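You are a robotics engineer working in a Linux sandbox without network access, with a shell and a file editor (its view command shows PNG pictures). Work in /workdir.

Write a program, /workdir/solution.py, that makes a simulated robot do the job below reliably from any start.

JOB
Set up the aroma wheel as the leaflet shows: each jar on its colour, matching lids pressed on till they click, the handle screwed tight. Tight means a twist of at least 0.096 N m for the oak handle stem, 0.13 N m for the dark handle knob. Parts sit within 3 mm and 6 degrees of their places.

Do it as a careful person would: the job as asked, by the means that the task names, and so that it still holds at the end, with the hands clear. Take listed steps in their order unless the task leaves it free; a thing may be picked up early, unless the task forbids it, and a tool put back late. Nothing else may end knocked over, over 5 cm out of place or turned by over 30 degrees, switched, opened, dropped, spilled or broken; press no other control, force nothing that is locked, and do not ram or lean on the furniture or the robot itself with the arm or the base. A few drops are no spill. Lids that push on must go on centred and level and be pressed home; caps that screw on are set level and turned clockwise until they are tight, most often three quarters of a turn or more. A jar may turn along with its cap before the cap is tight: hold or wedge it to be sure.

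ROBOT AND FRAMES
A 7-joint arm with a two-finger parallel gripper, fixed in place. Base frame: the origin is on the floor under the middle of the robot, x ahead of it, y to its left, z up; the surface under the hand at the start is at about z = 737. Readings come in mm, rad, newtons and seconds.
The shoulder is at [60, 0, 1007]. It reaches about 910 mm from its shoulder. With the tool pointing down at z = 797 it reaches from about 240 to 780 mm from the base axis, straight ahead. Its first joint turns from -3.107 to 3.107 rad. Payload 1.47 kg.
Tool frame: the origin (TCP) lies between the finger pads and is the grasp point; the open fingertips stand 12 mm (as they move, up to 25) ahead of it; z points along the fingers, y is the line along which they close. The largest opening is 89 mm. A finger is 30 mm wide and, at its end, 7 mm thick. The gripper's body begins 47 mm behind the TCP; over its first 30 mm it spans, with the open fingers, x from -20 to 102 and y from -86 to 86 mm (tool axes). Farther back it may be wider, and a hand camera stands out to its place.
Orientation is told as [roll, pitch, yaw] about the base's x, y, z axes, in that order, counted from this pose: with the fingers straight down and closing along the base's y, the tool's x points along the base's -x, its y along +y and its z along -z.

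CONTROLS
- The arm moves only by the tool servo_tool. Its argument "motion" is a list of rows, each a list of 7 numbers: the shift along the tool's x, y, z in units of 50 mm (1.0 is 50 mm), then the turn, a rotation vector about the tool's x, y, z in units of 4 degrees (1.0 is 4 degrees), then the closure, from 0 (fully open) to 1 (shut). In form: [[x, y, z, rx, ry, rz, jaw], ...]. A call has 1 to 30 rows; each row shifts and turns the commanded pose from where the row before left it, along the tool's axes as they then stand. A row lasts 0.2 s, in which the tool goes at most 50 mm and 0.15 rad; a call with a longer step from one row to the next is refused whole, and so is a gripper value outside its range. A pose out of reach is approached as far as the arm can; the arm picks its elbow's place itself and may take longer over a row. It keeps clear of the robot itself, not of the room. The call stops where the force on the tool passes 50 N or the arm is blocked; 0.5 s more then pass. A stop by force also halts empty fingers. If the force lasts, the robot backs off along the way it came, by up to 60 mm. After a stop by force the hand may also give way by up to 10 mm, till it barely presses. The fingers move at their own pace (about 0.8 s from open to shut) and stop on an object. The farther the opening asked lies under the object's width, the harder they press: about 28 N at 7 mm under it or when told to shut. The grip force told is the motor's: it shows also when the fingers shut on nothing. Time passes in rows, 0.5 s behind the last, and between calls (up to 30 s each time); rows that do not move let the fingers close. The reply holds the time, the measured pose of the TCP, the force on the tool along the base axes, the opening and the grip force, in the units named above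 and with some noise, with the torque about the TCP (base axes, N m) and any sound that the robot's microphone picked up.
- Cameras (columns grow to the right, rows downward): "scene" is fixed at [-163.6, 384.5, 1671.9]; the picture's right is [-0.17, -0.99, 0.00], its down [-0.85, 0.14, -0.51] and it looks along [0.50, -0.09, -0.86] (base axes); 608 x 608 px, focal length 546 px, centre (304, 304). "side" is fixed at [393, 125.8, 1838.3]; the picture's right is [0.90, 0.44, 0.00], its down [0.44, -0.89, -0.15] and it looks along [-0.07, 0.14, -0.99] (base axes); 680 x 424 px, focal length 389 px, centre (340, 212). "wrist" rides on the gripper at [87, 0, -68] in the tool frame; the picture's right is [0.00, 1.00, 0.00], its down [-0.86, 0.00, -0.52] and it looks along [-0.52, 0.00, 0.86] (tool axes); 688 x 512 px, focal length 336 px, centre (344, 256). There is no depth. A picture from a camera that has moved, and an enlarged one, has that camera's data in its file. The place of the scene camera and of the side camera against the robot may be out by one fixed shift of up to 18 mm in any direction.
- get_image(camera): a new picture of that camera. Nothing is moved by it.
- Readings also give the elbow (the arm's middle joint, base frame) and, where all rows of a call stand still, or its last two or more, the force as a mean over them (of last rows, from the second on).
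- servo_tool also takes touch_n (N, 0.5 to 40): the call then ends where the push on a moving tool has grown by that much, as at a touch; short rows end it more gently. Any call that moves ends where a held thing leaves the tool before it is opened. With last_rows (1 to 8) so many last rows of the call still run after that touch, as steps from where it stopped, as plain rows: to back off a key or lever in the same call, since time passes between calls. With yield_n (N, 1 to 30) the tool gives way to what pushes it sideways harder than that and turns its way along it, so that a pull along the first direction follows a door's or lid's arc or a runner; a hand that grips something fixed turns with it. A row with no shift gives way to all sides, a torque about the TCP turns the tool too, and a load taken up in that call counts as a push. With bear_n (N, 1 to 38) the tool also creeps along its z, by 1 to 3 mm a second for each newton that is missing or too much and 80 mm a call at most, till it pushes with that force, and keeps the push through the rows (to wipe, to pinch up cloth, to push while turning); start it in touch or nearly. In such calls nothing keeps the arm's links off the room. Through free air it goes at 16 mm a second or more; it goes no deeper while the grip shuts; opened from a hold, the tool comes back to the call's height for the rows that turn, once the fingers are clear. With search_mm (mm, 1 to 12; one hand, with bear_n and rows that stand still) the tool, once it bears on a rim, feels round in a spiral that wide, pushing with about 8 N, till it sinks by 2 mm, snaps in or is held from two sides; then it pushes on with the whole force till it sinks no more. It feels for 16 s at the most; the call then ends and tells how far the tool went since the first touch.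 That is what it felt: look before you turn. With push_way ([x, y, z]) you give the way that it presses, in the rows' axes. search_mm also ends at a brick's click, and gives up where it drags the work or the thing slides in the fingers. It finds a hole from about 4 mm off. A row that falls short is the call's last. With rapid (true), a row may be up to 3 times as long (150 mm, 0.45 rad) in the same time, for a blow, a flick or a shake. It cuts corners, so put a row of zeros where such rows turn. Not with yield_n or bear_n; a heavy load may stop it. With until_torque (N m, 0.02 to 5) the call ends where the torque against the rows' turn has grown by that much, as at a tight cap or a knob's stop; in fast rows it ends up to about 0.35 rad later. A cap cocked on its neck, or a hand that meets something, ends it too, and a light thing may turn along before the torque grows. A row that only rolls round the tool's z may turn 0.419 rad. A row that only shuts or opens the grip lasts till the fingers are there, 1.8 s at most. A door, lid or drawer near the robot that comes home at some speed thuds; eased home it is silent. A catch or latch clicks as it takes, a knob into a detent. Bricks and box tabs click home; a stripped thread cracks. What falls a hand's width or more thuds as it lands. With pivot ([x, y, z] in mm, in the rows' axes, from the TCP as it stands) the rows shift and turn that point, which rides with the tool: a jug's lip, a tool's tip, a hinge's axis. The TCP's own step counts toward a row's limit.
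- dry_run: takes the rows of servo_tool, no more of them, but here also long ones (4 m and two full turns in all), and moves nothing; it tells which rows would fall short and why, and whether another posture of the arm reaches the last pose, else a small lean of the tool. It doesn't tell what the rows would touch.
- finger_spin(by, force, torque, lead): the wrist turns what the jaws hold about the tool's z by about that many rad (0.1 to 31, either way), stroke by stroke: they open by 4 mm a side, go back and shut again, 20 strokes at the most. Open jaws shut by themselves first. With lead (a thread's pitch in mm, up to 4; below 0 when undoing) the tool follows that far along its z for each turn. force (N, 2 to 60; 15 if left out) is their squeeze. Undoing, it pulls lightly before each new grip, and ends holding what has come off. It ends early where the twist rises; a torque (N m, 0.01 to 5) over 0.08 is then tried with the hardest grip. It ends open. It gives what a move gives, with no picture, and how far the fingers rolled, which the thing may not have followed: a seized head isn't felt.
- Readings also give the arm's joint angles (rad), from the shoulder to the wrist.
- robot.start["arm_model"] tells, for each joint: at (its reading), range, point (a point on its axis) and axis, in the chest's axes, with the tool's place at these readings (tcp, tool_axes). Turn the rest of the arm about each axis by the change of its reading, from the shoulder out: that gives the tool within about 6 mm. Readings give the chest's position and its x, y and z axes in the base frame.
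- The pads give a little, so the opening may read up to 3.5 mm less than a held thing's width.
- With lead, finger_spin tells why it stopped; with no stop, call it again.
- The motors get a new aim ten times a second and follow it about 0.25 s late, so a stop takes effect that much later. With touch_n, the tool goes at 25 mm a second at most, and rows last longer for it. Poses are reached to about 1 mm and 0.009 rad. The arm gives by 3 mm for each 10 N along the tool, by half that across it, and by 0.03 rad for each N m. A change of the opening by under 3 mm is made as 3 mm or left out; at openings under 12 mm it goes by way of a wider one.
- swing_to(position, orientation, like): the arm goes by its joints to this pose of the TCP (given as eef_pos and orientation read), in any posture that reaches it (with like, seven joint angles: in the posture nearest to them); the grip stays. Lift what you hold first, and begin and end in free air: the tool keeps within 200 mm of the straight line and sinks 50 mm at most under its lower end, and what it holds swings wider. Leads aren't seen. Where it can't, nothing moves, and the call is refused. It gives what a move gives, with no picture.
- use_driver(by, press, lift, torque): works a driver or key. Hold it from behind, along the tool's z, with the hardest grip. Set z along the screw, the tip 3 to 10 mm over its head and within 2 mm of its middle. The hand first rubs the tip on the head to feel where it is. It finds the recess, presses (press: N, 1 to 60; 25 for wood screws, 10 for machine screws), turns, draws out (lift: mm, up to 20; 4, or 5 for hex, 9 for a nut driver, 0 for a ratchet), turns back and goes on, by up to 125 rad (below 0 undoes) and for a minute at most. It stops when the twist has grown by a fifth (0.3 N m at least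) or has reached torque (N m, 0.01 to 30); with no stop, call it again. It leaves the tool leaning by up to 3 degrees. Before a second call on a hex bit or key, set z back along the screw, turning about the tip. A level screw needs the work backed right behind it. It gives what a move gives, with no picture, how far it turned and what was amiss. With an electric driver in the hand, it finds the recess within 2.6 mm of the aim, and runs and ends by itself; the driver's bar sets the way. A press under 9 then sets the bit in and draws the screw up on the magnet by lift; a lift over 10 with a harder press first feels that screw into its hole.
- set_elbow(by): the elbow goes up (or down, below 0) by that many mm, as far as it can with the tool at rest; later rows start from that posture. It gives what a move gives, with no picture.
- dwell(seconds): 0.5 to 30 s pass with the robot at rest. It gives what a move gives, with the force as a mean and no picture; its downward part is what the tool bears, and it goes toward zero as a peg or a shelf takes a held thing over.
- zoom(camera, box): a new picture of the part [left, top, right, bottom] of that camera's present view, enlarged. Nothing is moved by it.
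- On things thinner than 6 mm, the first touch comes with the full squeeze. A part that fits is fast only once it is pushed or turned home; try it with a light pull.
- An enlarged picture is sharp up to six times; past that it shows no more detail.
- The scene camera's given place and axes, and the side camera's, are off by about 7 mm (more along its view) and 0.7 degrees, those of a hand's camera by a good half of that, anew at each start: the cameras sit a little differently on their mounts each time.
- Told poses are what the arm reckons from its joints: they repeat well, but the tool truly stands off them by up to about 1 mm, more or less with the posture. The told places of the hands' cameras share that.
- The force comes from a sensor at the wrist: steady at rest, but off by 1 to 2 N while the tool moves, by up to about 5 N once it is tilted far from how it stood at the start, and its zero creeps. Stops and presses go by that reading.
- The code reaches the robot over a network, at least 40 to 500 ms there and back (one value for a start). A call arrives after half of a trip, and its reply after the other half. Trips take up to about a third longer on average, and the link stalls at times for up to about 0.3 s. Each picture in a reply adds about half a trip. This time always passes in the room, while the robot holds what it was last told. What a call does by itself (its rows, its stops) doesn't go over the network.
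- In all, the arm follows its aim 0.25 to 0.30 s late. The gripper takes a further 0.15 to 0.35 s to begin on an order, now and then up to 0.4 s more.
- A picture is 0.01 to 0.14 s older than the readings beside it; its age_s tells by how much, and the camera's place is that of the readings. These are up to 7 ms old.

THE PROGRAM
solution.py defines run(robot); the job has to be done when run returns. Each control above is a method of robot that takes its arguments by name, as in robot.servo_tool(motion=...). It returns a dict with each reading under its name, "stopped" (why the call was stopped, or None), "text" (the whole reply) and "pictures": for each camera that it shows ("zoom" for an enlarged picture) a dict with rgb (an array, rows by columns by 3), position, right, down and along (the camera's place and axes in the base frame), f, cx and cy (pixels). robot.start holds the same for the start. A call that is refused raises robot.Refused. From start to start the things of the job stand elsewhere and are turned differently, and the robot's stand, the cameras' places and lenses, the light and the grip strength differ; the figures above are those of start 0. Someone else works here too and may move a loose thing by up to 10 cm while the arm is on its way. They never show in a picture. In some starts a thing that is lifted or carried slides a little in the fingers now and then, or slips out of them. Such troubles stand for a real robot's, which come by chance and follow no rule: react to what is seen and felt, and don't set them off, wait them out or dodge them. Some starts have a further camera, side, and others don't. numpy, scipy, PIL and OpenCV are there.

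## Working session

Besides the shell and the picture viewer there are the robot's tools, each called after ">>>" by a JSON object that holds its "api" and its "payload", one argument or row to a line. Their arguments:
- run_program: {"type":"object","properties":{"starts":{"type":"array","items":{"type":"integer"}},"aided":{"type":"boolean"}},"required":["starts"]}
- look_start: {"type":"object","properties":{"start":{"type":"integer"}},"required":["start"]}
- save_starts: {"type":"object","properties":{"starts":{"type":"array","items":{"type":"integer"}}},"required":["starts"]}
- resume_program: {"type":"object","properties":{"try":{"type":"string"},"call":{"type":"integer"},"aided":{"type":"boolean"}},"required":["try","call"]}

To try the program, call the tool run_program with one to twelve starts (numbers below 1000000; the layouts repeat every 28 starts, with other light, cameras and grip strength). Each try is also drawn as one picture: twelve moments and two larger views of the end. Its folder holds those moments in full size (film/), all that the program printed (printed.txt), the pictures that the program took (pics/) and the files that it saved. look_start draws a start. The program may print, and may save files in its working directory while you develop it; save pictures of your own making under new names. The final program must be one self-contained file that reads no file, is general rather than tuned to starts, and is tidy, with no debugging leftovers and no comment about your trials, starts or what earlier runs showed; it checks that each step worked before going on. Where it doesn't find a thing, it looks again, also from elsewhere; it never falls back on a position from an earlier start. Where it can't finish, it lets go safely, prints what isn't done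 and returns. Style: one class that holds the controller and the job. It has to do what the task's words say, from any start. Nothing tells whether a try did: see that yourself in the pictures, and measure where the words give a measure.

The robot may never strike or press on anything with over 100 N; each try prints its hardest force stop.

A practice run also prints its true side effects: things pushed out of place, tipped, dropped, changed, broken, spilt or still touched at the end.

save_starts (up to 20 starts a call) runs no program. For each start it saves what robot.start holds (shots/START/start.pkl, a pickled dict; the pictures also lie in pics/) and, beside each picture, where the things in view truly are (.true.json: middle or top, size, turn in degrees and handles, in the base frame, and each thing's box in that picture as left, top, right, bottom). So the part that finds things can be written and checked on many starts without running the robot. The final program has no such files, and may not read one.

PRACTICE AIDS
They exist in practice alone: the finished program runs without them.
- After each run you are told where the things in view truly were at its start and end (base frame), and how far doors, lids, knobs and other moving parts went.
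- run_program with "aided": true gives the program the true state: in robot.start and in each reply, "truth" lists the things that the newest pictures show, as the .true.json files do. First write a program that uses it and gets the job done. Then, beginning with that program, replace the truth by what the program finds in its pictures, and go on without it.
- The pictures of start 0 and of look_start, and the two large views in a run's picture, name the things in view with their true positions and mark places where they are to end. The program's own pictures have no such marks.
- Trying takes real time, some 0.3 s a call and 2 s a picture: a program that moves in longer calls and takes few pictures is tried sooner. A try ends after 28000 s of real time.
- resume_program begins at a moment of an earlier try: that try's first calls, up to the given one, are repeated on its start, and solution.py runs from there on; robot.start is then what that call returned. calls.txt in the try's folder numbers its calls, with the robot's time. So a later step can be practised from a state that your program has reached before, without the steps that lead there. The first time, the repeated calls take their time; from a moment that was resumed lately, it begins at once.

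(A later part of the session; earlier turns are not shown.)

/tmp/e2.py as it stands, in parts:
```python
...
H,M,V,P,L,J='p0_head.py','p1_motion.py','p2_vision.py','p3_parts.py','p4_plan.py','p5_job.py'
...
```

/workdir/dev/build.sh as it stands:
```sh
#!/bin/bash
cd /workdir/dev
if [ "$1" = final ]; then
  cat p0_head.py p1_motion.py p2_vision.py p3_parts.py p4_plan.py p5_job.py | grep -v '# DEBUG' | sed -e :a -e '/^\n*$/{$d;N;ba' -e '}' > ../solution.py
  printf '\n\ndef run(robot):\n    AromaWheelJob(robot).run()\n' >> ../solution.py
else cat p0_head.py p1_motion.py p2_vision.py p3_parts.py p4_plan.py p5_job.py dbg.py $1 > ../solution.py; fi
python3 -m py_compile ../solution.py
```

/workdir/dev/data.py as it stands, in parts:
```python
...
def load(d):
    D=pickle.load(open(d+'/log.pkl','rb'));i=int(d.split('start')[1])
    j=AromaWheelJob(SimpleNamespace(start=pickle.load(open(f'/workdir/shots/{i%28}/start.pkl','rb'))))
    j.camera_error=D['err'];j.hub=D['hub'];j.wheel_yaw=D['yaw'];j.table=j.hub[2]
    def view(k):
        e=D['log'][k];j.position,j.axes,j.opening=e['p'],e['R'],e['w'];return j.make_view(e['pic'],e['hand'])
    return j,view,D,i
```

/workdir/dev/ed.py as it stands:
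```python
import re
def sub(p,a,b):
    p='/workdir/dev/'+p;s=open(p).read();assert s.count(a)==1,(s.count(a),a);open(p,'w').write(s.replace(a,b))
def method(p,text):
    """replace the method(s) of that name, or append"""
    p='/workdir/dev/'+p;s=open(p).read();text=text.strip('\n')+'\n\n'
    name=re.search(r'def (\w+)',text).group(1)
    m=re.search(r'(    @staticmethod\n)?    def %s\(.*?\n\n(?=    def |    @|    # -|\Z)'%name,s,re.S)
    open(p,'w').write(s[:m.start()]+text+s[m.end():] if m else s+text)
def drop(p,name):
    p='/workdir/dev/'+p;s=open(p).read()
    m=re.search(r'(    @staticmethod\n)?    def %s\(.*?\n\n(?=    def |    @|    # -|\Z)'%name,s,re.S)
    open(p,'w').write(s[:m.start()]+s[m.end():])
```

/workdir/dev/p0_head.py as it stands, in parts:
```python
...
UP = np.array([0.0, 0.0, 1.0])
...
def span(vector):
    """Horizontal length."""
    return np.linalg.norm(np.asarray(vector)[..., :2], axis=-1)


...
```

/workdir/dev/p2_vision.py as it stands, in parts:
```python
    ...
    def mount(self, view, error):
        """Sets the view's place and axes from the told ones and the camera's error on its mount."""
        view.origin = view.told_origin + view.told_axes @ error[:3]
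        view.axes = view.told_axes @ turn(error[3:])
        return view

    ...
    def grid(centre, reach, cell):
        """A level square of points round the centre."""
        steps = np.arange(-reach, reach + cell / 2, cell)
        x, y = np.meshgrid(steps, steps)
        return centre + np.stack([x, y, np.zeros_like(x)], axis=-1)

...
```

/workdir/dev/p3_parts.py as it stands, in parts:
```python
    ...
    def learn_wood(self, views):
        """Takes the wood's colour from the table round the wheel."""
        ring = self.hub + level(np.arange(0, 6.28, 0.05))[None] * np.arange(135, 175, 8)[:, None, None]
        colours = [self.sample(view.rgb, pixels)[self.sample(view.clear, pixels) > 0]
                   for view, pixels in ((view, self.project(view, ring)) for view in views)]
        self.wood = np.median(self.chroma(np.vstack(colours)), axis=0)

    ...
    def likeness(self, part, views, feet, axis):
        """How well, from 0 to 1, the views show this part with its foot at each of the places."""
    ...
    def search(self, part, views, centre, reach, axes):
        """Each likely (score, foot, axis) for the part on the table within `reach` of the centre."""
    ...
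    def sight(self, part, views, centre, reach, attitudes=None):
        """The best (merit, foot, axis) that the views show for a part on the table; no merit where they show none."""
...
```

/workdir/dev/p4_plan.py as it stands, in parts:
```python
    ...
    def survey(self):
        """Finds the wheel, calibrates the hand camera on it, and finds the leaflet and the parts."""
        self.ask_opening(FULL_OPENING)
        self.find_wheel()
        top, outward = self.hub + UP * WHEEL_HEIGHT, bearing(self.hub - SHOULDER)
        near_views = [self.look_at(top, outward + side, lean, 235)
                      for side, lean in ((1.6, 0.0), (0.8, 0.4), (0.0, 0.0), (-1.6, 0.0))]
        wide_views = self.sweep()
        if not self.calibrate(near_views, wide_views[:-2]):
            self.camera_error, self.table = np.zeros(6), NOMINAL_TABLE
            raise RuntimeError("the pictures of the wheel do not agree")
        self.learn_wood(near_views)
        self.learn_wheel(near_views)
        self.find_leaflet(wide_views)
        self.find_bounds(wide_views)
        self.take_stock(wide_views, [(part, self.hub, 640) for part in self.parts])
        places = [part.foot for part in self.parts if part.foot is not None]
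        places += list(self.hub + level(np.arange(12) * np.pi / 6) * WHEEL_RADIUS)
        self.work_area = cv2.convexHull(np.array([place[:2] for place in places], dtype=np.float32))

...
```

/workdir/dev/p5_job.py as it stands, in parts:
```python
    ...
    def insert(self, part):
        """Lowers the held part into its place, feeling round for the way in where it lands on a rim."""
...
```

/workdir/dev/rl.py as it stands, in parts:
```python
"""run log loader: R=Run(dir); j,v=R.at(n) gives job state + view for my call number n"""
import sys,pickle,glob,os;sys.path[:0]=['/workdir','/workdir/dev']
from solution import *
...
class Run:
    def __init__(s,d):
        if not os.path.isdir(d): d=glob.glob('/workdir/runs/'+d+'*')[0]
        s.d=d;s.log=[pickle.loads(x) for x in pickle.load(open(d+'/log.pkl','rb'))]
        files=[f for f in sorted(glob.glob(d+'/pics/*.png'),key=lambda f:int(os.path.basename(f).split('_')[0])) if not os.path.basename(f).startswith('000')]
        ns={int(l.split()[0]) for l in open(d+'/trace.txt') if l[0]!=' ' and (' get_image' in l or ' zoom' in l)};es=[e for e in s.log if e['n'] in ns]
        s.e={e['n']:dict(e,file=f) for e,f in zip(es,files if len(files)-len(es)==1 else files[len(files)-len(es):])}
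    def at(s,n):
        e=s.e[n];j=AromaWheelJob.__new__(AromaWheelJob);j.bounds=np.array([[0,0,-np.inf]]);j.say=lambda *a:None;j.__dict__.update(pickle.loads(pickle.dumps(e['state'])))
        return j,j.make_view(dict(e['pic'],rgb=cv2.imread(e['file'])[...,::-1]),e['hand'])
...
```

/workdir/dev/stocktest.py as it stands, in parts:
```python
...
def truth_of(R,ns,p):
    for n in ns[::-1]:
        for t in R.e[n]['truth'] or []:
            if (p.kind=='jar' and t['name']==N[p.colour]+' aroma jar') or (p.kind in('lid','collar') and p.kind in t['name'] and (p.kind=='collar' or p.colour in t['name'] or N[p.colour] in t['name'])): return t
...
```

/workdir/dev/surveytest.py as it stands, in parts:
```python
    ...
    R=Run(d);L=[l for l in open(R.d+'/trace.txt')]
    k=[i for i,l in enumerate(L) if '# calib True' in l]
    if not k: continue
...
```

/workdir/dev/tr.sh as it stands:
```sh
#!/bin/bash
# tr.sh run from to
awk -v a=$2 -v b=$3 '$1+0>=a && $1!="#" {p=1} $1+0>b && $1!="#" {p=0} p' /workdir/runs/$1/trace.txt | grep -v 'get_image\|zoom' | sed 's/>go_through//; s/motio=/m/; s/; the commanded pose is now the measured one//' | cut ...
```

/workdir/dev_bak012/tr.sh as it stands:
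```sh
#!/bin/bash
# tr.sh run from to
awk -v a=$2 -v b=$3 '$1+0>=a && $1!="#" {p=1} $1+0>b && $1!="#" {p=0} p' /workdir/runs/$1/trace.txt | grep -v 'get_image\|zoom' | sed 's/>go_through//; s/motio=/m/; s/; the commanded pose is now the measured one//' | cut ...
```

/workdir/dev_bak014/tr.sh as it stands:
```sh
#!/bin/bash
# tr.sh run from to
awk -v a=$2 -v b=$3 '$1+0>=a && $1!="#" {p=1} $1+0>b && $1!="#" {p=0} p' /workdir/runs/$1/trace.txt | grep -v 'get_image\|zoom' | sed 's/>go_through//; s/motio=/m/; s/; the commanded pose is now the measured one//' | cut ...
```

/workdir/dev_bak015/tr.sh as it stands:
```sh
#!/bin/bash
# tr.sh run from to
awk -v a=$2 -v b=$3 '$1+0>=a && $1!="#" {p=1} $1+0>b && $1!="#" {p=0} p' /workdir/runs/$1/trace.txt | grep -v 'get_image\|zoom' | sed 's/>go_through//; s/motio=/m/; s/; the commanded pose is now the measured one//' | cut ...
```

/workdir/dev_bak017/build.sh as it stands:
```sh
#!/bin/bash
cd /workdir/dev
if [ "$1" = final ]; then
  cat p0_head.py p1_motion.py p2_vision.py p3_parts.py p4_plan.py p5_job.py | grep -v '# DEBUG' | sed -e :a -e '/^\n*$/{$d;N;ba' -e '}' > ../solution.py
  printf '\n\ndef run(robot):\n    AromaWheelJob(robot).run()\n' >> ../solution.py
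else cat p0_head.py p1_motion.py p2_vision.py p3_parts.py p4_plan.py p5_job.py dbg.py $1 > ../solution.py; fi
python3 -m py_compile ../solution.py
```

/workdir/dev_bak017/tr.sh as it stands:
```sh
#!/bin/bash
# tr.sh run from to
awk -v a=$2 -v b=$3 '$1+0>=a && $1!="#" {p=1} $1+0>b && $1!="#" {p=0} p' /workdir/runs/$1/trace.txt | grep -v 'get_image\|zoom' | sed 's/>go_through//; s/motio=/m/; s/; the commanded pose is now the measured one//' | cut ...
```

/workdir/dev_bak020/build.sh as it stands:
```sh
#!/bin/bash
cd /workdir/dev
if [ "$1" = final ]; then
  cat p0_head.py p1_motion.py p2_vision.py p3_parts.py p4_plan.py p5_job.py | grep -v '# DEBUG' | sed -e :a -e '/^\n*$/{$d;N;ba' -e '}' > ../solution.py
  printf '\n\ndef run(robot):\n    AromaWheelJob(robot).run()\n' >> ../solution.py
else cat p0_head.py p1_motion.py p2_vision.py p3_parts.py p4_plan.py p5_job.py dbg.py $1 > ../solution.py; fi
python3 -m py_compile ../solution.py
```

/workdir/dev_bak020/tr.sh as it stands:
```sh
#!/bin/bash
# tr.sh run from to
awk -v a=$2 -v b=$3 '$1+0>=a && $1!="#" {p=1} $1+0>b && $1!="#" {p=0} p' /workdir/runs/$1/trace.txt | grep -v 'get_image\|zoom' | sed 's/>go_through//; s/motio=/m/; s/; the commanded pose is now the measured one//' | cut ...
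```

View /tmp/m.png

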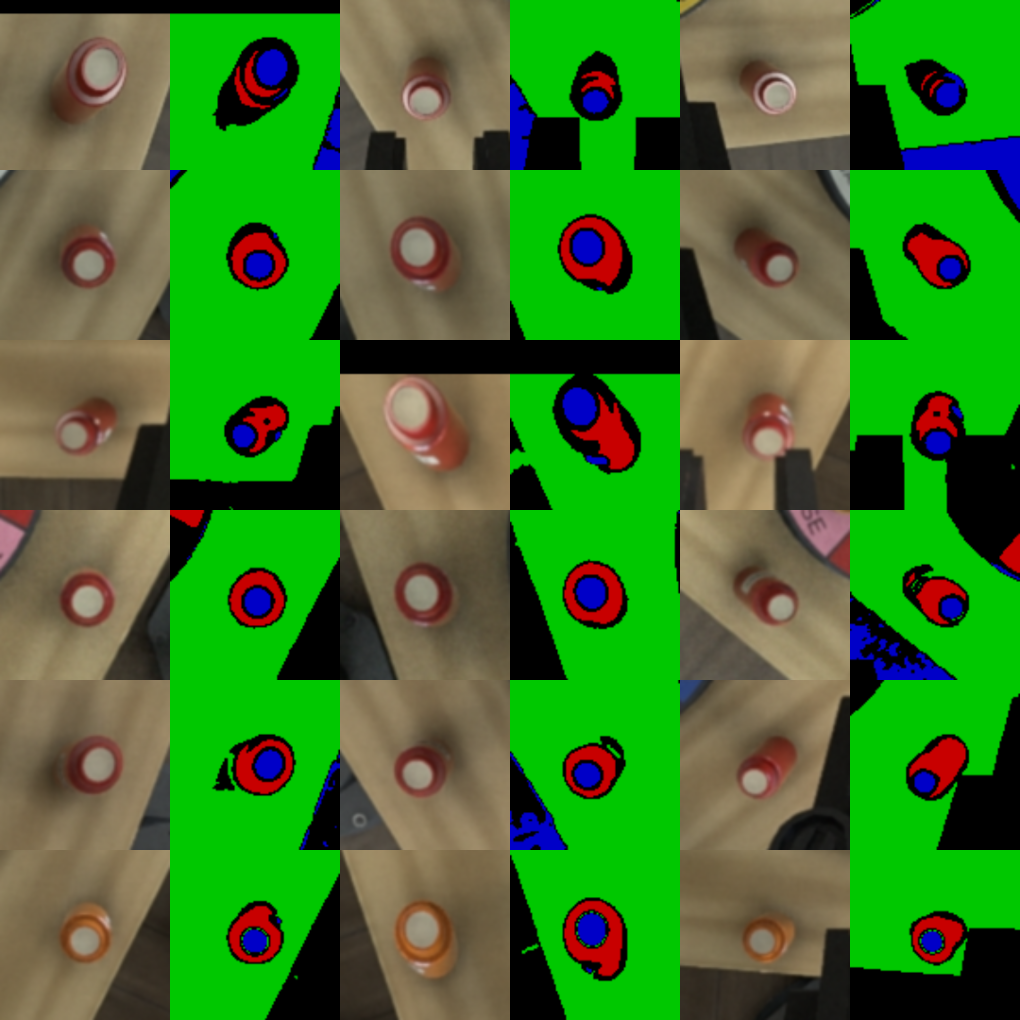

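```bash
cd /workdir && cat > /tmp/t5.py <<'E'
import sys;sys.path.insert(0,'/workdir/dev')
from rl import *
from stocktest import truth_of
for d,name in [('022_start840013','red jar'),('022_start168021','red jar'),('021_start114','red jar'),('021_start118','orange jar')]:
    R=Run('/workdir/runs/'+d);L=open(R.d+'/trace.txt').readlines()
    k=[i for i,l in enumerate(L) if '# calib True' in l]
    ns=[int(l.split()[0]) for l in L[:k[0]] if 'get_image' in l][-10:]
    j,_=R.at([int(l.split()[0]) for l in L[k[0]:] if 'get_image' in l][0])
    views=[j.mount(R.at(n)[1],j.camera_error) for n in ns]
    p=[p for p in j.parts if p.name==name][0];t=truth_of(R,ns,p);foot=np.r_[t['centre'][:2],j.table]
    print(d,foot,[(q.name,q.foot) for q in j.parts if q.foot is not None and span(q.foot-foot)<50])
    for q in j.parts:q.foot=None;q.axis=UP
    print(j.search(p,views,j.hub,640,[UP]))
    print(j.sight(p,views,j.hub,640))
    g=j.grid(foot,5,2.5);print(j.likeness(p,views,g.reshape(-1,3),UP).reshape(5,5))
E
python3 /tmp/t5.py
```

```text
022_start840013 [253.   311.   743.81] []
[(np.float64(0.9548662211234237), array([251.63, 310.76, 743.81]), array([0., 0., 1.]))]
(np.float64(1.5645655896002912), array([252.88, 311.01, 743.81]), array([0., 0., 1.]))
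[[0.09 0.28 0.4  0.44 0.26]
 [0.4  0.66 0.88 0.72 0.32]
 [0.61 0.88 0.94 0.75 0.36]
 [0.53 0.74 0.79 0.68 0.31]
 [0.29 0.43 0.44 0.39 0.19]]
022_start168021 [283.   302.   742.45] [('red jar', array([281.41, 309.08, 792.45]))]
[(np.float64(0.9464845737361759), array([282.16, 301.83, 742.45]), array([0., 0., 1.]))]
(np.float64(1.48958093728064), array([284.04, 302.2 , 742.45]), array([0., 0., 1.]))
[[0.01 0.2  0.35 0.43 0.27]
 [0.32 0.67 0.84 0.8  0.37]
 [0.59 0.91 0.96 0.84 0.36]
 [0.53 0.78 0.86 0.72 0.37]
 [0.1  0.28 0.42 0.39 0.19]]
021_start114 [324.   180.   734.06] [('red jar', array([321.56, 175.93, 734.06]))]
[(np.float64(0.8449588467567926), array([323.18, 177.56, 734.06]), array([0., 0., 1.]))]
(np.float64(1.4423134376495843), array([324.06, 179.43, 734.06]), array([0., 0., 1.]))
[[0.38 0.52 0.57 0.4  0.17]
 [0.52 0.82 0.82 0.63 0.26]
 [0.55 0.78 0.81 0.7  0.35]
 [0.35 0.59 0.58 0.44 0.19]
 [0.25 0.31 0.21 0.12 0.09]]
021_start118 [241.   356.   732.06] [('orange jar', array([244.89, 361.14, 732.06]))]
[(np.float64(0.9846149485949489), array([240.77, 354.64, 732.06]), array([0., 0., 1.]))]
(np.float64(1.6279706161860439), array([243.14, 355.27, 732.06]), array([0., 0., 1.]))
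[[0.06 0.24 0.46 0.49 0.32]
 [0.25 0.63 0.94 0.88 0.51]
 [0.42 0.73 0.99 0.93 0.55]
 [0.45 0.56 0.74 0.71 0.4 ]
 [0.23 0.27 0.29 0.25 0.17]]
```

```bash
cd /workdir && cat > /tmp/e.py <<'E'
import sys;sys.path.insert(0,'/workdir/dev')
from ed import *
sub('p4_plan.py','''        self.learn_wood(near_views)
''','''        for view in wide_views:
            self.mount(view, self.camera_error)
        self.learn_wood(near_views)
''')
E
python3 /tmp/e.py; dev/build.sh; grep -h '# stock\|# find.*False\|PRINT' runs/022_start560012/trace.txt runs/021_start114/trace.txt runs/021_start122/trace.txt runs/021_start120/trace.txt runs/022_start420015/trace.txt| cut -c1-150; python3 dev/events.py 022_start560012 | cut -c1-150 | head; dev/tr.sh 021_start121 466 476 170 | grep -v zoom; grep -h -B3 '# searched' runs/021_start103/trace.txt | cut -c1-200 | grep '#'
```

```text
  # stock oak stem 0.75 0.90 None [487.54 517.15 747.77] [0.98 0.2  0.  ]
  # stock orange jar 0.54 0.17 [355.78 613.83 735.47] None None
  # stock orange jar 0.00 0.00 [355.78 613.83 735.47] None None
  # find orange jar False 1.00 0.40 None   [0. 1.]
  # stock orange jar 0.94 0.63 None [353.43 547.65 735.47] [0. 0. 1.]
  # find white jar False 0.65 0.31 None   [0.4 0.2]
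  # stock white jar 0.89 0.61 None [ 46.17 619.77 735.47] [0. 0. 1.]
  # PRINT The aroma wheel is set up.
  # PRINT real s 1659
  # stock oak stem 0.76 0.78 None [270.34 653.96 746.36] [ 0.96 -0.29  0.  ]
  # stock red jar 0.65 0.59 None [321.56 175.93 734.06] [0. 0. 1.]
  # stock white jar 0.50 0.69 [452.43 546.93 734.06] [453.18 543.31 734.06] [0. 0. 1.]
  # stock purple jar 0.47 0.62 [254.43 494.43 734.06] [255.31 488.81 734.06] [0. 0. 1.]
  # PRINT Trying again: stopped in row 16: the held thing left the tool; the commanded pose is now the measured one
  # stock brass collar 0.68 0.38 None None None
  # PRINT The aroma wheel is set up.
  # PRINT real s 1483
  # stock oak stem 0.67 0.74 None [471.14 474.41 748.28] [-0.96 -0.27  0.  ]
  # stock white jar 0.79 0.36 [388.2  279.91 735.98] None None
  # PRINT The aroma wheel is set up.
  # PRINT real s 1459
  # stock oak stem 0.72 0.78 None [355.25 491.58 751.71] [-0.33 -0.94  0.  ]
  # stock blue jar 0.65 0.78 None [379.79  88.36 789.41] [ 0.  0. -1.]
  # stock purple jar 1.00 0.73 [414.79 567.86 739.41] [409.29 569.86 739.41] [0. 0. 1.]
  # find white jar False 0.73 0.32 None   [0.48 0.17]
  # stock white jar 0.94 0.65 None [173.75 463.23 739.41] [0. 0. 1.]
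  # PRINT The aroma wheel is set up.
  # PRINT real s 1470
  # stock red jar 0.84 0.55 None [265.4  302.4  731.11] [0. 0. 1.]
  # stock oak stem 0.70 0.79 None [390.92 551.86 743.41] [-0.68  0.73  0.  ]
  # stock purple jar 1.00 0.77 [395.77 650.52 731.11] [391.9  645.27 731.11] [0. 0. 1.]
  # find white jar False 0.80 0.40 None   [0.33 0.1 ]
  # stock white jar 0.95 0.63 None [285.52 476.62 731.11] [0. 0. 1.]
  # PRINT Trying again: stopped in row 4: the held thing left the tool; the commanded pose is now the measured one
  # stock blue jar 1.00 0.80 None [223.1  346.29 747.11] [1.   0.01 0.  ]
  # PRINT Trying again: the fingers missed the orange lid
  # stock orange lid 1.00 0.89 None [834.35 315.02 731.11] [0. 0. 1.]
  # PRINT The aroma wheel is set up.
  # PRINT real s 1689
022_start560012 587
  jump peach aroma jar 136-145 [356. 615. 760.] -> [353. 548. 760.]
  # gripped purple lid [-0.32 -0.42  0.  ] 0.81
467 arrive>travel  m23 1012.9 [467.2,393.4,856.6] [0.1,-0.2,0.5] [0.03,0.03,0.03] 33.6 25.4 [0.6,0.2,-0.1,0.9,-1.1] 
  # wheel False [496.52 326.31 733.97] 316.2 (62, 145)
469 look_at>travel  m17 1017.1 [496.9,326.9,1012.3] [0.1,-0.4,0.1] [0.05,0.03,0.04] 33.6 25.3 [0.5,0.1,0.0,0.7,-0.0] 
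  # wheel True [496.15 326.4  733.97] 316.2 (230, 245)
471 arrive>travel  m17 1021.6 [466.7,394.5,855.8] [0.5,0.1,0.1] [-0.03,0.08,0.01] 33.6 25.9 [0.6,0.2,-0.1,0.9,-1.1] 
  # wheel True [496.73 325.83 733.97] 316.2 (130, 144)
  # held lid [0.   0.45 0.25] 0.0 0.80
474 insert>move  m2 1022.9 [467.2,393.6,840.3] [0.2,-0.3,-0.1] [0.04,0.04,0.02] 33.6 25.7 [0.6,0.2,-0.1,0.9,-1.1] 
475 insert>move  m2 1023.9 [467.0,392.8,833.8] [0.6,-0.4,0.0] [0.06,0.09,0.02] 33.6 25.4 [0.6,0.2,-0.1,0.9,-1.1] 
476 fit>insert>feel  m14 touch=8 1026.5 [467.6,393.6,822.7] [0.2,-0.9,1.3] [0.06,0.08,0.02] 33.6 25.0 [0.6,0.2,-0.1,0.8,-1.1] stopped in row 10: touch
  # rest purple lid [ 0.3   0.66 -0.66] [ 0.49  0.54 -0.84]
  # rest green jar [0.84 0.3  8.5 ] [-0.01 -0.93 -8.49]
  # searched [-0.36 -0.4   0.8 ]
  # rest yellow jar [0.07 0.18 7.85] [-0.22  0.04 -7.85]
  # searched [-0.54 -0.76 -0.54]
  # rest white jar [-0.26  0.63  7.97] [-0.02  0.68 -7.97]
  # searched [-1.54 -0.6   1.95]
  # rest blue jar [-0.04  0.12  7.25] [ 0.07  0.11 -7.25]
  # searched [-1.   -0.65  0.08]
```

```bash
cd /workdir && cat dev/x4.py; ls runs | grep ^019; dev/build.sh x4.py
```

```text
# experiment: let go of parts over their place
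import random
_hv = AromaWheelJob.hover
def hover(self, pose_over, part, height):
    if not hasattr(self, 'dropped'): self.dropped = set(); self.seed = int(self.robot.start['eef_pos'][0] * 10)
    if self.held and part.name not in self.dropped:
        self.dropped.add(part.name); rng = random.Random(self.seed + self.robot.n)
        if rng.random() < (0.4 if part.kind in HANDLE_LEVELS else 0.2):
            p, a = pose_over(part, height)
            self.travel(p + level(rng.random() * 6.28) * rng.choice([0, 0, 4, 10]), a)
            self.grip(self.opening + 12)
            self.say('DROP', part.name, self.position - p)
            raise RuntimeError('dropped')
    return _hv(self, pose_over, part, height)
AromaWheelJob.hover = hover
def _run(self):
    if not self.persist(self.survey): return
    for p in self.parts:
        if p.kind == 'lid' and not next(q for q in self.parts if q.kind == 'jar' and q.colour == p.colour).fitted: p.step = 99; continue
        if not self.persist(self.fit, p):
            if p.kind in HANDLE_LEVELS: break
            p.step = 99
    self.persist(self.stand_clear)
    print('missing', [p.name for p in self.parts if not p.fitted])
AromaWheelJob.run = _run
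019_start64
019_start66
019_start68
019_start69
019_start70
019_start71
```

>>> {"api": "run_program", "payload": {
  "starts": [64,66,69,72,73,74],
  "aided": true
}}

```text
start 64: the program ran to its end; ended at 1534 s after 682 calls; force stops 0; side effects: none; picture: runs/023_start64/film.png
truly, at the start (base frame, mm): aroma wheel middle [438.0, 284.0, 767.0], turned -50.0 degrees; lemon aroma jar middle [207.0, 358.0, 774.0], turned -139.0 degrees; apple aroma jar middle [478.0, 684.0, 774.0], turned -101.0 degrees; peach aroma jar middle [299.0, 528.0, 774.0], turned 67.0 degrees; rose aroma jar middle [234.0, 490.0, 774.0], turned 99.0 degrees; cherry aroma jar middle [248.0, 569.0, 774.0], turned 12.0 degrees; plum aroma jar middle [409.0, 571.0, 774.0], turned 75.0 degrees; violet aroma jar middle [375.0, 96.0, 774.0], turned -15.0 degrees; vanilla aroma jar middle [174.0, 464.0, 774.0], turned 78.0 degrees; brass collar middle [659.0, 177.0, 753.0], turned 163.0 degrees; yellow jar lid middle [662.0, 22.0, 757.0], turned 109.0 degrees; green jar lid middle [463.0, 503.0, 757.0], turned 112.0 degrees; orange jar lid middle [506.0, 117.0, 757.0], turned 57.0 degrees; pink jar lid middle [491.0, -13.0, 757.0], turned -108.0 degrees; red jar lid middle [553.0, 158.0, 757.0], turned 70.0 degrees; purple jar lid middle [423.0, 34.0, 757.0], turned -175.0 degrees
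truly, at the end (base frame, mm): aroma wheel middle [438.0, 284.0, 767.0], turned -50.0 degrees; lemon aroma jar middle [403.0, 220.0, 793.0], turned 37.0 degrees; apple aroma jar middle [459.0, 216.0, 793.0], turned 150.0 degrees; peach aroma jar middle [502.0, 251.0, 793.0], turned -25.0 degrees; rose aroma jar middle [507.0, 306.0, 793.0], turned 46.0 degrees; cherry aroma jar middle [470.0, 348.0, 793.0], turned -139.0 degrees; plum aroma jar middle [417.0, 353.0, 793.0], turned 124.0 degrees; violet aroma jar middle [375.0, 318.0, 793.0], turned 121.0 degrees; vanilla aroma jar middle [370.0, 263.0, 793.0], turned -163.0 degrees; brass collar middle [438.0, 285.0, 851.0], turned 179.0 degrees; yellow jar lid middle [403.0, 220.0, 818.0], turned -11.0 degrees; green jar lid middle [459.0, 216.0, 818.0], turned -12.0 degrees; orange jar lid middle [502.0, 251.0, 818.0], turned 14.0 degrees; pink jar lid middle [507.0, 306.0, 818.0], turned -89.0 degrees; red jar lid middle [470.0, 348.0, 818.0], turned 113.0 degrees; purple jar lid middle [417.0, 353.0, 818.0], turned -73.0 degrees
682  missing []
682  real s 1564

start 66: the program ran to its end; ended at 2083 s after 948 calls; force stops 0; side effects: aroma violet lid on the floor; picture: runs/023_start66/film.png
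truly, at the start (base frame, mm): aroma wheel middle [610.0, 231.0, 766.0], turned -93.0 degrees; lemon aroma jar middle [634.0, 413.0, 772.0], turned -168.0 degrees; apple aroma jar middle [357.0, 395.0, 772.0], turned 75.0 degrees; peach aroma jar middle [516.0, 587.0, 772.0], turned 39.0 degrees; rose aroma jar middle [439.0, 347.0, 772.0], turned -60.0 degrees; cherry aroma jar middle [427.0, 527.0, 772.0], turned -31.0 degrees; plum aroma jar middle [681.0, 486.0, 772.0], turned 174.0 degrees; violet aroma jar middle [379.0, 160.0, 772.0], turned 63.0 degrees; vanilla aroma jar middle [386.0, 279.0, 772.0], turned -34.0 degrees; brass collar middle [755.0, -123.0, 752.0], turned 80.0 degrees; yellow jar lid middle [466.0, 44.0, 755.0], turned 83.0 degrees; green jar lid middle [583.0, -47.0, 755.0], turned -125.0 degrees; orange jar lid middle [399.0, 59.0, 755.0], turned -180.0 degrees; pink jar lid middle [747.0, 65.0, 755.0], turned -164.0 degrees; red jar lid middle [546.0, -114.0, 755.0], turned -108.0 degrees; purple jar lid middle [646.0, 63.0, 755.0], turned 109.0 degrees
truly, at the end (base frame, mm): aroma wheel middle [610.0, 231.0, 766.0], turned -93.0 degrees; lemon aroma jar middle [541.0, 207.0, 791.0], turned -26.0 degrees; apple aroma jar middle [579.0, 167.0, 791.0], turned -87.0 degrees; peach aroma jar middle [634.0, 162.0, 791.0], turned -84.0 degrees; rose aroma jar middle [674.0, 192.0, 792.0], turned -95.0 degrees; cherry aroma jar middle [677.0, 255.0, 791.0], turned -67.0 degrees; plum aroma jar middle [642.0, 296.0, 791.0], turned -162.0 degrees; violet aroma jar middle [587.0, 299.0, 791.0], turned 145.0 degrees; vanilla aroma jar middle [545.0, 263.0, 791.0], turned 77.0 degrees; brass collar middle [611.0, 231.0, 850.0], turned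 108.0 degrees; yellow jar lid middle [541.0, 207.0, 817.0], turned -105.0 degrees; green jar lid middle [579.0, 167.0, 817.0], turned 125.0 degrees; orange jar lid middle [634.0, 162.0, 817.0], turned 99.0 degrees; pink jar lid middle [747.0, 65.0, 755.0], turned -164.0 degrees; red jar lid middle [677.0, 255.0, 817.0], turned -79.0 degrees; purple jar lid middle [642.0, 296.0, 817.0], turned 148.0 degrees
35  the pictures of the wheel do not agree
68  the pictures of the wheel do not agree
101  the pictures of the wheel do not agree
134  the pictures of the wheel do not agree
167  the pictures of the wheel do not agree
492  Giving up: the pink jar is nowhere to be seen
897  Giving up: the blue lid is nowhere to be seen
948  missing ['pink jar', 'pink lid', 'blue lid']
948  real s 1883

start 69: the program ran to its end; ended at 2147 s after 1026 calls; force stops 0; side effects: none; picture: runs/023_start69/film.png
truly, at the start (base frame, mm): aroma wheel middle [419.0, 391.0, 761.0], turned -42.0 degrees; lemon aroma jar middle [338.0, 544.0, 768.0], turned -157.0 degrees; apple aroma jar middle [237.0, 684.0, 768.0], turned -157.0 degrees; peach aroma jar middle [145.0, 502.0, 768.0], turned -77.0 degrees; rose aroma jar middle [316.0, 699.0, 768.0], turned -145.0 degrees; cherry aroma jar middle [253.0, 311.0, 768.0], turned -27.0 degrees; plum aroma jar middle [227.0, 457.0, 768.0], turned 173.0 degrees; violet aroma jar middle [111.0, 559.0, 768.0], turned 73.0 degrees; vanilla aroma jar middle [198.0, 635.0, 768.0], turned -102.0 degrees; brass collar middle [656.0, 248.0, 747.0], turned 91.0 degrees; yellow jar lid middle [626.0, -13.0, 751.0], turned 82.0 degrees; green jar lid middle [786.0, 253.0, 751.0], turned 46.0 degrees; orange jar lid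 middle [649.0, 133.0, 751.0], turned 110.0 degrees; pink jar lid middle [709.0, 298.0, 751.0], turned -72.0 degrees; red jar lid middle [516.0, 227.0, 751.0], turned 110.0 degrees; purple jar lid middle [455.0, 178.0, 751.0], turned -95.0 degrees
truly, at the end (base frame, mm): aroma wheel middle [419.0, 391.0, 761.0], turned -42.0 degrees; lemon aroma jar middle [395.0, 323.0, 787.0], turned 31.0 degrees; apple aroma jar middle [450.0, 327.0, 787.0], turned 29.0 degrees; peach aroma jar middle [487.0, 368.0, 787.0], turned -175.0 degrees; rose aroma jar middle [484.0, 423.0, 787.0], turned 171.0 degrees; cherry aroma jar middle [442.0, 459.0, 787.0], turned -15.0 degrees; plum aroma jar middle [388.0, 456.0, 787.0], turned -143.0 degrees; violet aroma jar middle [351.0, 415.0, 787.0], turned 148.0 degrees; vanilla aroma jar middle [355.0, 360.0, 787.0], turned 27.0 degrees; brass collar middle [420.0, 391.0, 846.0], turned 108.0 degrees; yellow jar lid middle [395.0, 323.0, 812.0], turned -25.0 degrees; green jar lid middle [450.0, 327.0, 812.0], turned -33.0 degrees; orange jar lid middle [487.0, 368.0, 812.0], turned 79.0 degrees; pink jar lid middle [484.0, 423.0, 812.0], turned -72.0 degrees; red jar lid middle [442.0, 459.0, 812.0], turned 153.0 degrees; purple jar lid middle [388.0, 456.0, 812.0], turned -4.0 degrees
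48  the fingers missed the oak stem
210  the fingers missed the dark knob
233  the fingers missed the dark knob
257  the fingers missed the dark knob
280  the fingers missed the dark knob
314 dark knob the dark knob did not go into its place
1026  missing []
1026  real s 2082

start 72: the program ran to its end; ended at 1956 s after 852 calls; force stops 0; side effects: none; picture: runs/023_start72/film.png
truly, at the start (base frame, mm): aroma wheel middle [623.0, -47.0, 752.0], turned 87.0 degrees; lemon aroma jar middle [500.0, 139.0, 759.0], turned 84.0 degrees; apple aroma jar middle [666.0, 151.0, 759.0], turned 0.0 degrees; peach aroma jar middle [473.0, 228.0, 759.0], turned 176.0 degrees; rose aroma jar middle [625.0, 345.0, 759.0], turned 84.0 degrees; cherry aroma jar middle [604.0, 145.0, 759.0], turned -44.0 degrees; plum aroma jar middle [598.0, 256.0, 759.0], turned -116.0 degrees; violet aroma jar middle [444.0, 40.0, 759.0], turned 10.0 degrees; vanilla aroma jar middle [708.0, 248.0, 759.0], turned 130.0 degrees; brass collar middle [534.0, -281.0, 738.0], turned -14.0 degrees; yellow jar lid middle [724.0, -339.0, 742.0], turned 44.0 degrees; green jar lid middle [454.0, -425.0, 742.0], turned -18.0 degrees; orange jar lid middle [625.0, -357.0, 742.0], turned -33.0 degrees; pink jar lid middle [563.0, -452.0, 742.0], turned -20.0 degrees; red jar lid middle [420.0, -248.0, 742.0], turned -6.0 degrees; purple jar lid middle [427.0, -362.0, 742.0], turned 160.0 degrees
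truly, at the end (base frame, mm): aroma wheel middle [623.0, -47.0, 752.0], turned 87.0 degrees; lemon aroma jar middle [691.0, -22.0, 778.0], turned 86.0 degrees; apple aroma jar middle [655.0, 19.0, 778.0], turned 55.0 degrees; peach aroma jar middle [599.0, 21.0, 778.0], turned -102.0 degrees; rose aroma jar middle [597.0, -20.0, 773.0], turned -86.0 degrees; cherry aroma jar middle [555.0, -70.0, 778.0], turned -27.0 degrees; plum aroma jar middle [593.0, -111.0, 778.0], turned 103.0 degrees; violet aroma jar middle [648.0, -114.0, 778.0], turned -65.0 degrees; vanilla aroma jar middle [688.0, -77.0, 778.0], turned 84.0 degrees; brass collar middle [624.0, -47.0, 836.0], turned 9.0 degrees; yellow jar lid middle [691.0, -22.0, 803.0], turned 93.0 degrees; green jar lid middle [655.0, 19.0, 803.0], turned 95.0 degrees; orange jar lid middle [599.0, 21.0, 803.0], turned 110.0 degrees; pink jar lid middle [563.0, -452.0, 742.0], turned -20.0 degrees; red jar lid middle [555.0, -70.0, 803.0], turned -133.0 degrees; purple jar lid middle [593.0, -111.0, 803.0], turned 89.0 degrees
47  the fingers missed the oak stem
257  there is no room to take the pink jar
273  there is no room to take the pink jar
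289  there is no room to take the pink jar
305  there is no room to take the pink jar
321  there is no room to take the pink jar
338  there is no room to take the pink jar
354  there is no room to take the pink jar
591 red jar stopped in row 5: the held thing left the tool
852  missing ['pink jar', 'pink lid']
852  real s 2100

start 73: the program ran to its end; ended at 2218 s after 1035 calls; force stops 0; side effects: none; picture: runs/023_start73/film.png
truly, at the start (base frame, mm): aroma wheel middle [466.0, 411.0, 767.0], turned -51.0 degrees; lemon aroma jar middle [311.0, 791.0, 774.0], turned 146.0 degrees; apple aroma jar middle [140.0, 699.0, 774.0], turned 170.0 degrees; peach aroma jar middle [335.0, 605.0, 774.0], turned 169.0 degrees; rose aroma jar middle [303.0, 499.0, 774.0], turned -94.0 degrees; cherry aroma jar middle [413.0, 667.0, 774.0], turned 169.0 degrees; plum aroma jar middle [243.0, 571.0, 774.0], turned 162.0 degrees; violet aroma jar middle [372.0, 540.0, 774.0], turned -4.0 degrees; vanilla aroma jar middle [221.0, 470.0, 774.0], turned 161.0 degrees; brass collar middle [758.0, 316.0, 753.0], turned 31.0 degrees; yellow jar lid middle [705.0, 415.0, 757.0], turned -169.0 degrees; green jar lid middle [461.0, 198.0, 757.0], turned 78.0 degrees; orange jar lid middle [698.0, -1.0, 757.0], turned 118.0 degrees; pink jar lid middle [663.0, 115.0, 757.0], turned 66.0 degrees; red jar lid middle [698.0, 293.0, 757.0], turned 150.0 degrees; purple jar lid middle [587.0, 278.0, 757.0], turned 12.0 degrees
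truly, at the end (base frame, mm): aroma wheel middle [466.0, 411.0, 767.0], turned -51.0 degrees; lemon aroma jar middle [431.0, 348.0, 793.0], turned -71.0 degrees; apple aroma jar middle [486.0, 343.0, 793.0], turned 10.0 degrees; peach aroma jar middle [530.0, 377.0, 793.0], turned 15.0 degrees; rose aroma jar middle [535.0, 432.0, 793.0], turned 65.0 degrees; cherry aroma jar middle [493.0, 440.0, 787.0], turned 125.0 degrees; plum aroma jar middle [445.0, 481.0, 793.0], turned -163.0 degrees; violet aroma jar middle [403.0, 446.0, 793.0], turned 66.0 degrees; vanilla aroma jar middle [397.0, 391.0, 793.0], turned -79.0 degrees; brass collar middle [466.0, 411.0, 851.0], turned 63.0 degrees; yellow jar lid middle [431.0, 348.0, 818.0], turned 47.0 degrees; green jar lid middle [486.0, 343.0, 818.0], turned -22.0 degrees; orange jar lid middle [530.0, 377.0, 818.0], turned 90.0 degrees; pink jar lid middle [535.0, 432.0, 818.0], turned 71.0 degrees; red jar lid middle [698.0, 293.0, 757.0], turned 150.0 degrees; purple jar lid middle [445.0, 481.0, 818.0], turned 92.0 degrees
291 pink jar stopped in row 5: the held thing left the tool
857  Giving up: the red jar is nowhere to be seen
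1035  missing ['red jar', 'red lid']
1035  real s 2220

start 74: the program ran to its end; ended at 1513 s after 687 calls; force stops 0; side effects: none; picture: runs/023_start74/film.png
truly, at the start (base frame, mm): aroma wheel middle [333.0, 377.0, 756.0], turned -49.0 degrees; lemon aroma jar middle [60.0, 469.0, 762.0], turned -116.0 degrees; apple aroma jar middle [86.0, 401.0, 762.0], turned -39.0 degrees; peach aroma jar middle [-36.0, 657.0, 762.0], turned -86.0 degrees; rose aroma jar middle [151.0, 437.0, 762.0], turned -153.0 degrees; cherry aroma jar middle [182.0, 704.0, 762.0], turned -29.0 degrees; plum aroma jar middle [156.0, 549.0, 762.0], turned -50.0 degrees; violet aroma jar middle [139.0, 809.0, 762.0], turned 37.0 degrees; vanilla aroma jar middle [280.0, 566.0, 762.0], turned -42.0 degrees; brass collar middle [560.0, 300.0, 742.0], turned -95.0 degrees; yellow jar lid middle [498.0, -12.0, 745.0], turned -150.0 degrees; green jar lid middle [485.0, 492.0, 745.0], turned 96.0 degrees; orange jar lid middle [501.0, 87.0, 745.0], turned -179.0 degrees; pink jar lid middle [641.0, 346.0, 745.0], turned 87.0 degrees; red jar lid middle [387.0, 187.0, 745.0], turned 84.0 degrees; purple jar lid middle [566.0, 401.0, 745.0], turned 155.0 degrees
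truly, at the end (base frame, mm): aroma wheel middle [333.0, 377.0, 756.0], turned -49.0 degrees; lemon aroma jar middle [300.0, 312.0, 781.0], turned 51.0 degrees; apple aroma jar middle [356.0, 309.0, 781.0], turned 162.0 degrees; peach aroma jar middle [398.0, 345.0, 781.0], turned 147.0 degrees; rose aroma jar middle [401.0, 399.0, 781.0], turned 145.0 degrees; cherry aroma jar middle [365.0, 440.0, 781.0], turned -47.0 degrees; plum aroma jar middle [311.0, 445.0, 781.0], turned -20.0 degrees; violet aroma jar middle [269.0, 410.0, 781.0], turned 89.0 degrees; vanilla aroma jar middle [264.0, 354.0, 781.0], turned -146.0 degrees; brass collar middle [334.0, 377.0, 840.0], turned -79.0 degrees; yellow jar lid middle [300.0, 312.0, 807.0], turned 109.0 degrees; green jar lid middle [356.0, 309.0, 807.0], turned -52.0 degrees; orange jar lid middle [398.0, 345.0, 807.0], turned 140.0 degrees; pink jar lid middle [401.0, 399.0, 807.0], turned 91.0 degrees; red jar lid middle [365.0, 440.0, 807.0], turned 116.0 degrees; purple jar lid middle [311.0, 445.0, 807.0], turned -115.0 degrees
520  the fingers missed the white lid
687  missing []
687  real s 1471
```

```bash
cd /workdir && grep -h '# shares\|# calib' runs/023_start66/trace.txt runs/019_start66/trace.txt | cut -c1-170; grep -h '# shares' runs/02[0-3]*/trace.txt runs/019*/trace.txt | python3 -c "
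import sys,numpy as np
v=[np.percentile(np.array(l.split('[')[1].split(']')[0].split(),float),25) for l in sys.stdin];print(np.sort(v).round(2))"; rm -f /tmp/m.png; python3 dev/rl.py /workdir/runs/023_start66 3 400 $(grep get_image runs/023_start66/trace.txt | head -8 | tail -7 | cut -d' ' -f1 | sed 5d)
```

```text
  # shares [0.9  0.94 0.84 0.85 0.4  0.55 0.36 0.33 0.38 0.36]
  # calib False [609.99 231.44 747.94] 266.6 [-1.04 -0.96 -2.25] [-2.45  0.91  5.14]
  # shares [0.78 0.84 0.81 0.79 0.34 0.63 0.4  0.26 0.4  0.36]
  # calib False [609.91 231.42 747.82] 266.7 [-1.11 -0.92 -0.03] [-3.19  1.71  4.24]
  # shares [0.76 0.74 0.72 0.69 0.3  0.61 0.27 0.46 0.4  0.32]
  # calib False [610.2  231.35 748.41] 266.6 [-0.17 -0.88  1.36] [-3.76 -2.84  5.65]
  # shares [0.4  0.83 0.77 0.63 0.29 0.72 0.47 0.56 0.41 0.74]
  # calib False [609.92 231.37 748.05] 266.9 [-2.18 -0.56 -0.15] [-1.82  6.61  0.59]
  # shares [0.75 0.78 0.69 0.72 0.28 0.76 0.6  0.48 0.28 0.36 0.35]
  # calib False [610.15 231.45 747.99] 266.8 [-1.61 -0.97  0.96] [-2.58  3.64  3.3 ]
  # shares [0.98 0.99 0.94 0.96 0.88 0.93 0.93 0.97 0.89 0.92 0.94 0.92]
  # calib True [610.28 231.38 748.55] 266.7 [ 0.07 -0.3   5.68] [-1.61 -3.69  2.98]
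  # shares [0.97 0.91 0.94 0.92 0.86 0.9  0.9  0.94 0.88 0.78 0.95 0.93]
  # calib True [610.2  231.41 748.33] 266.7 [ 0.1  -0.66  6.02] [-2.37 -3.96  2.61]
[0.34 0.36 0.36 0.37 0.42 0.77 0.8  0.83 0.83 0.84 0.86 0.86 0.88 0.89
 0.89 0.89 0.89 0.9  0.9  0.9  0.9  0.9  0.9  0.9  0.9  0.91 0.91 0.91
 0.92 0.92 0.92 0.92 0.92 0.92 0.92 0.92 0.92 0.93 0.93 0.93 0.94 0.94
 0.94 0.94 0.95 0.95 0.95 0.95 0.96 0.96 0.96 0.97 0.97]
```

View /tmp/m.png

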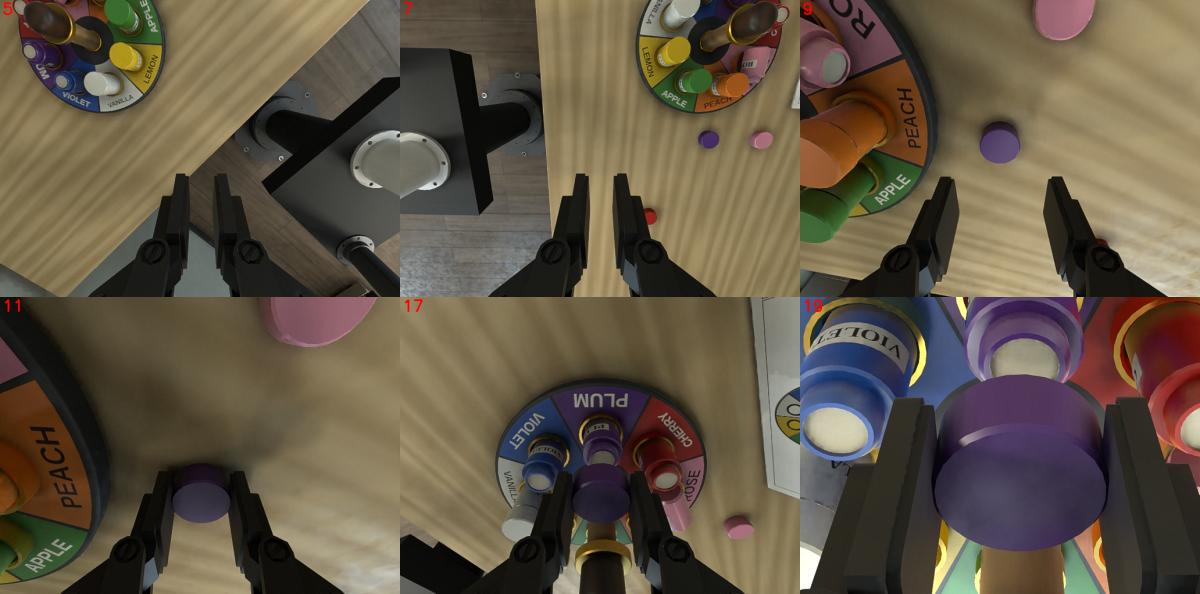

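```bash
cd /workdir && ls runs/023_start66/pics | grep png | sort -n | sed -n '1,6p;$p' | tr '\n' ' '; ls runs/023_start66/pics/*.png | wc -l; grep -c 'get_image\|zoom' runs/023_start66/trace.txt; for r in "023_start66 1 16" "019_start66 1 12" "023_start66 168 182"; do dev/tr.sh $r 150 | grep -v get_image | cut -d' ' -f1,4-6,11-; echo; done; python3 - <<'E'
import pickle,numpy as np
for d in ('023_start66','019_start66'):
    log=[pickle.loads(x) for x in pickle.load(open('/workdir/runs/'+d+'/log.pkl','rb'))[:100]]
    print([e['pic'].get('age_s') for e in log[:20]]); print([e['pic'].get('age_s') for e in log[76:96]])
E
```

```text
000_scene.png 000_side.png 000_wrist.png 004_wrist.png 006_wrist.png 009_wrist.png 1000_wrist.png 367
364
1  4.2 [447.7,185.5,1067.1] [0.5,-0.0,-0.0,1.4,0.0] 
2 m18 8.4 [607.0,256.1,985.4] [0.3,0.0,0.3,1.3,-1.7] 
4 m7 11.6 [598.6,262.6,889.3] [0.5,-0.0,0.0,1.0,-1.5] 
6 m13 15.7 [605.5,212.4,891.9] [0.3,0.0,0.5,0.7,-1.3] 
8 m12 18.9 [643.9,244.9,887.9] [0.6,-0.2,0.1,1.1,-0.1] 
10 m18 23.2 [624.3,199.0,888.3] [0.8,-0.5,0.3,1.1,1.3] 
12 m18 27.6 [466.0,143.4,1067.1] [0.8,-0.4,-0.1,1.4,0.1] 
13  29.0 [465.6,143.7,1067.0] [0.3,0.0,-0.0,1.4,0.0] 
14 m16 32.8 [599.4,-230.9,1073.7] [-0.0,-0.4,0.0,0.7,-0.0] 
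16 m10 35.6 [646.1,-1.8,1074.1] [0.1,-0.2,-0.0,0.7,0.0] 

1  4.2 [447.7,185.1,1066.6] [0.5,-0.0,-0.0,1.4,0.0] 
2 m18 8.4 [607.4,256.0,985.7] [0.3,0.0,0.3,1.3,-1.7] 
4 m7 11.6 [598.7,262.9,890.3] [0.4,0.0,-0.0,1.1,-1.5] 
6 m13 15.8 [605.2,212.6,891.7] [0.3,0.0,0.5,0.7,-1.3] 
8 m12 18.9 [643.1,244.7,888.6] [0.6,-0.3,0.2,1.1,-0.1] 
10 m18 23.3 [624.1,199.1,888.6] [0.8,-0.5,0.3,1.1,1.4] 
12 m18 27.6 [465.3,143.1,1066.2] [0.9,-0.5,-0.1,1.4,0.1] 

168 m29 333.0 [605.6,256.3,984.9] [0.1,0.3,0.2,1.3,-1.6] 
170 m7 336.1 [597.2,263.0,889.6] [0.3,0.2,-0.1,1.1,-1.5] 
172 m13 340.3 [604.3,213.0,891.6] [0.1,0.3,0.4,0.7,-1.2] 
174 m12 343.5 [643.4,243.9,889.4] [0.4,-0.0,0.0,1.1,-0.0] 
176 m18 347.8 [624.3,199.2,888.8] [0.6,-0.3,0.2,1.1,1.4] 
178 m17 352.0 [597.6,-230.3,1074.8] [0.1,-0.5,-0.0,0.7,0.0] 
180  353.7 [454.7,-168.9,1067.4] [-0.4,-0.0,-0.0,1.4,0.0] 
181 m12 356.7 [646.4,-2.1,1074.0] [-0.2,0.2,0.0,0.7,-0.0] 

[0.095, 0.038, 0.072, 0.023, 0.03, 0.027, 0.041, 0.029, 0.024, 0.04, 0.02, 0.023, 0.025, 0.04, 0.024, 0.027, 0.049, 0.034, 0.095, 0.038]
[0.042, 0.029, 0.023, 0.031, 0.051, 0.024, 0.047, 0.026, 0.018, 0.034, 0.028, 0.022, 0.033, 0.026, 0.095, 0.038, 0.072, 0.031, 0.032, 0.019]
[0.095, 0.038, 0.072, 0.03, 0.033, 0.031, 0.025, 0.032, 0.028, 0.031, 0.031, 0.023, 0.039, 0.031, 0.025, 0.026, 0.037, 0.031, 0.039, 0.036]
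[0.025, 0.026, 0.018, 0.046, 0.024, 0.023, 0.024, 0.025, 0.027, 0.046, 0.049, 0.051, 0.044, 0.036, 0.029, 0.032, 0.021, 0.032, 0.031, 0.025]
```

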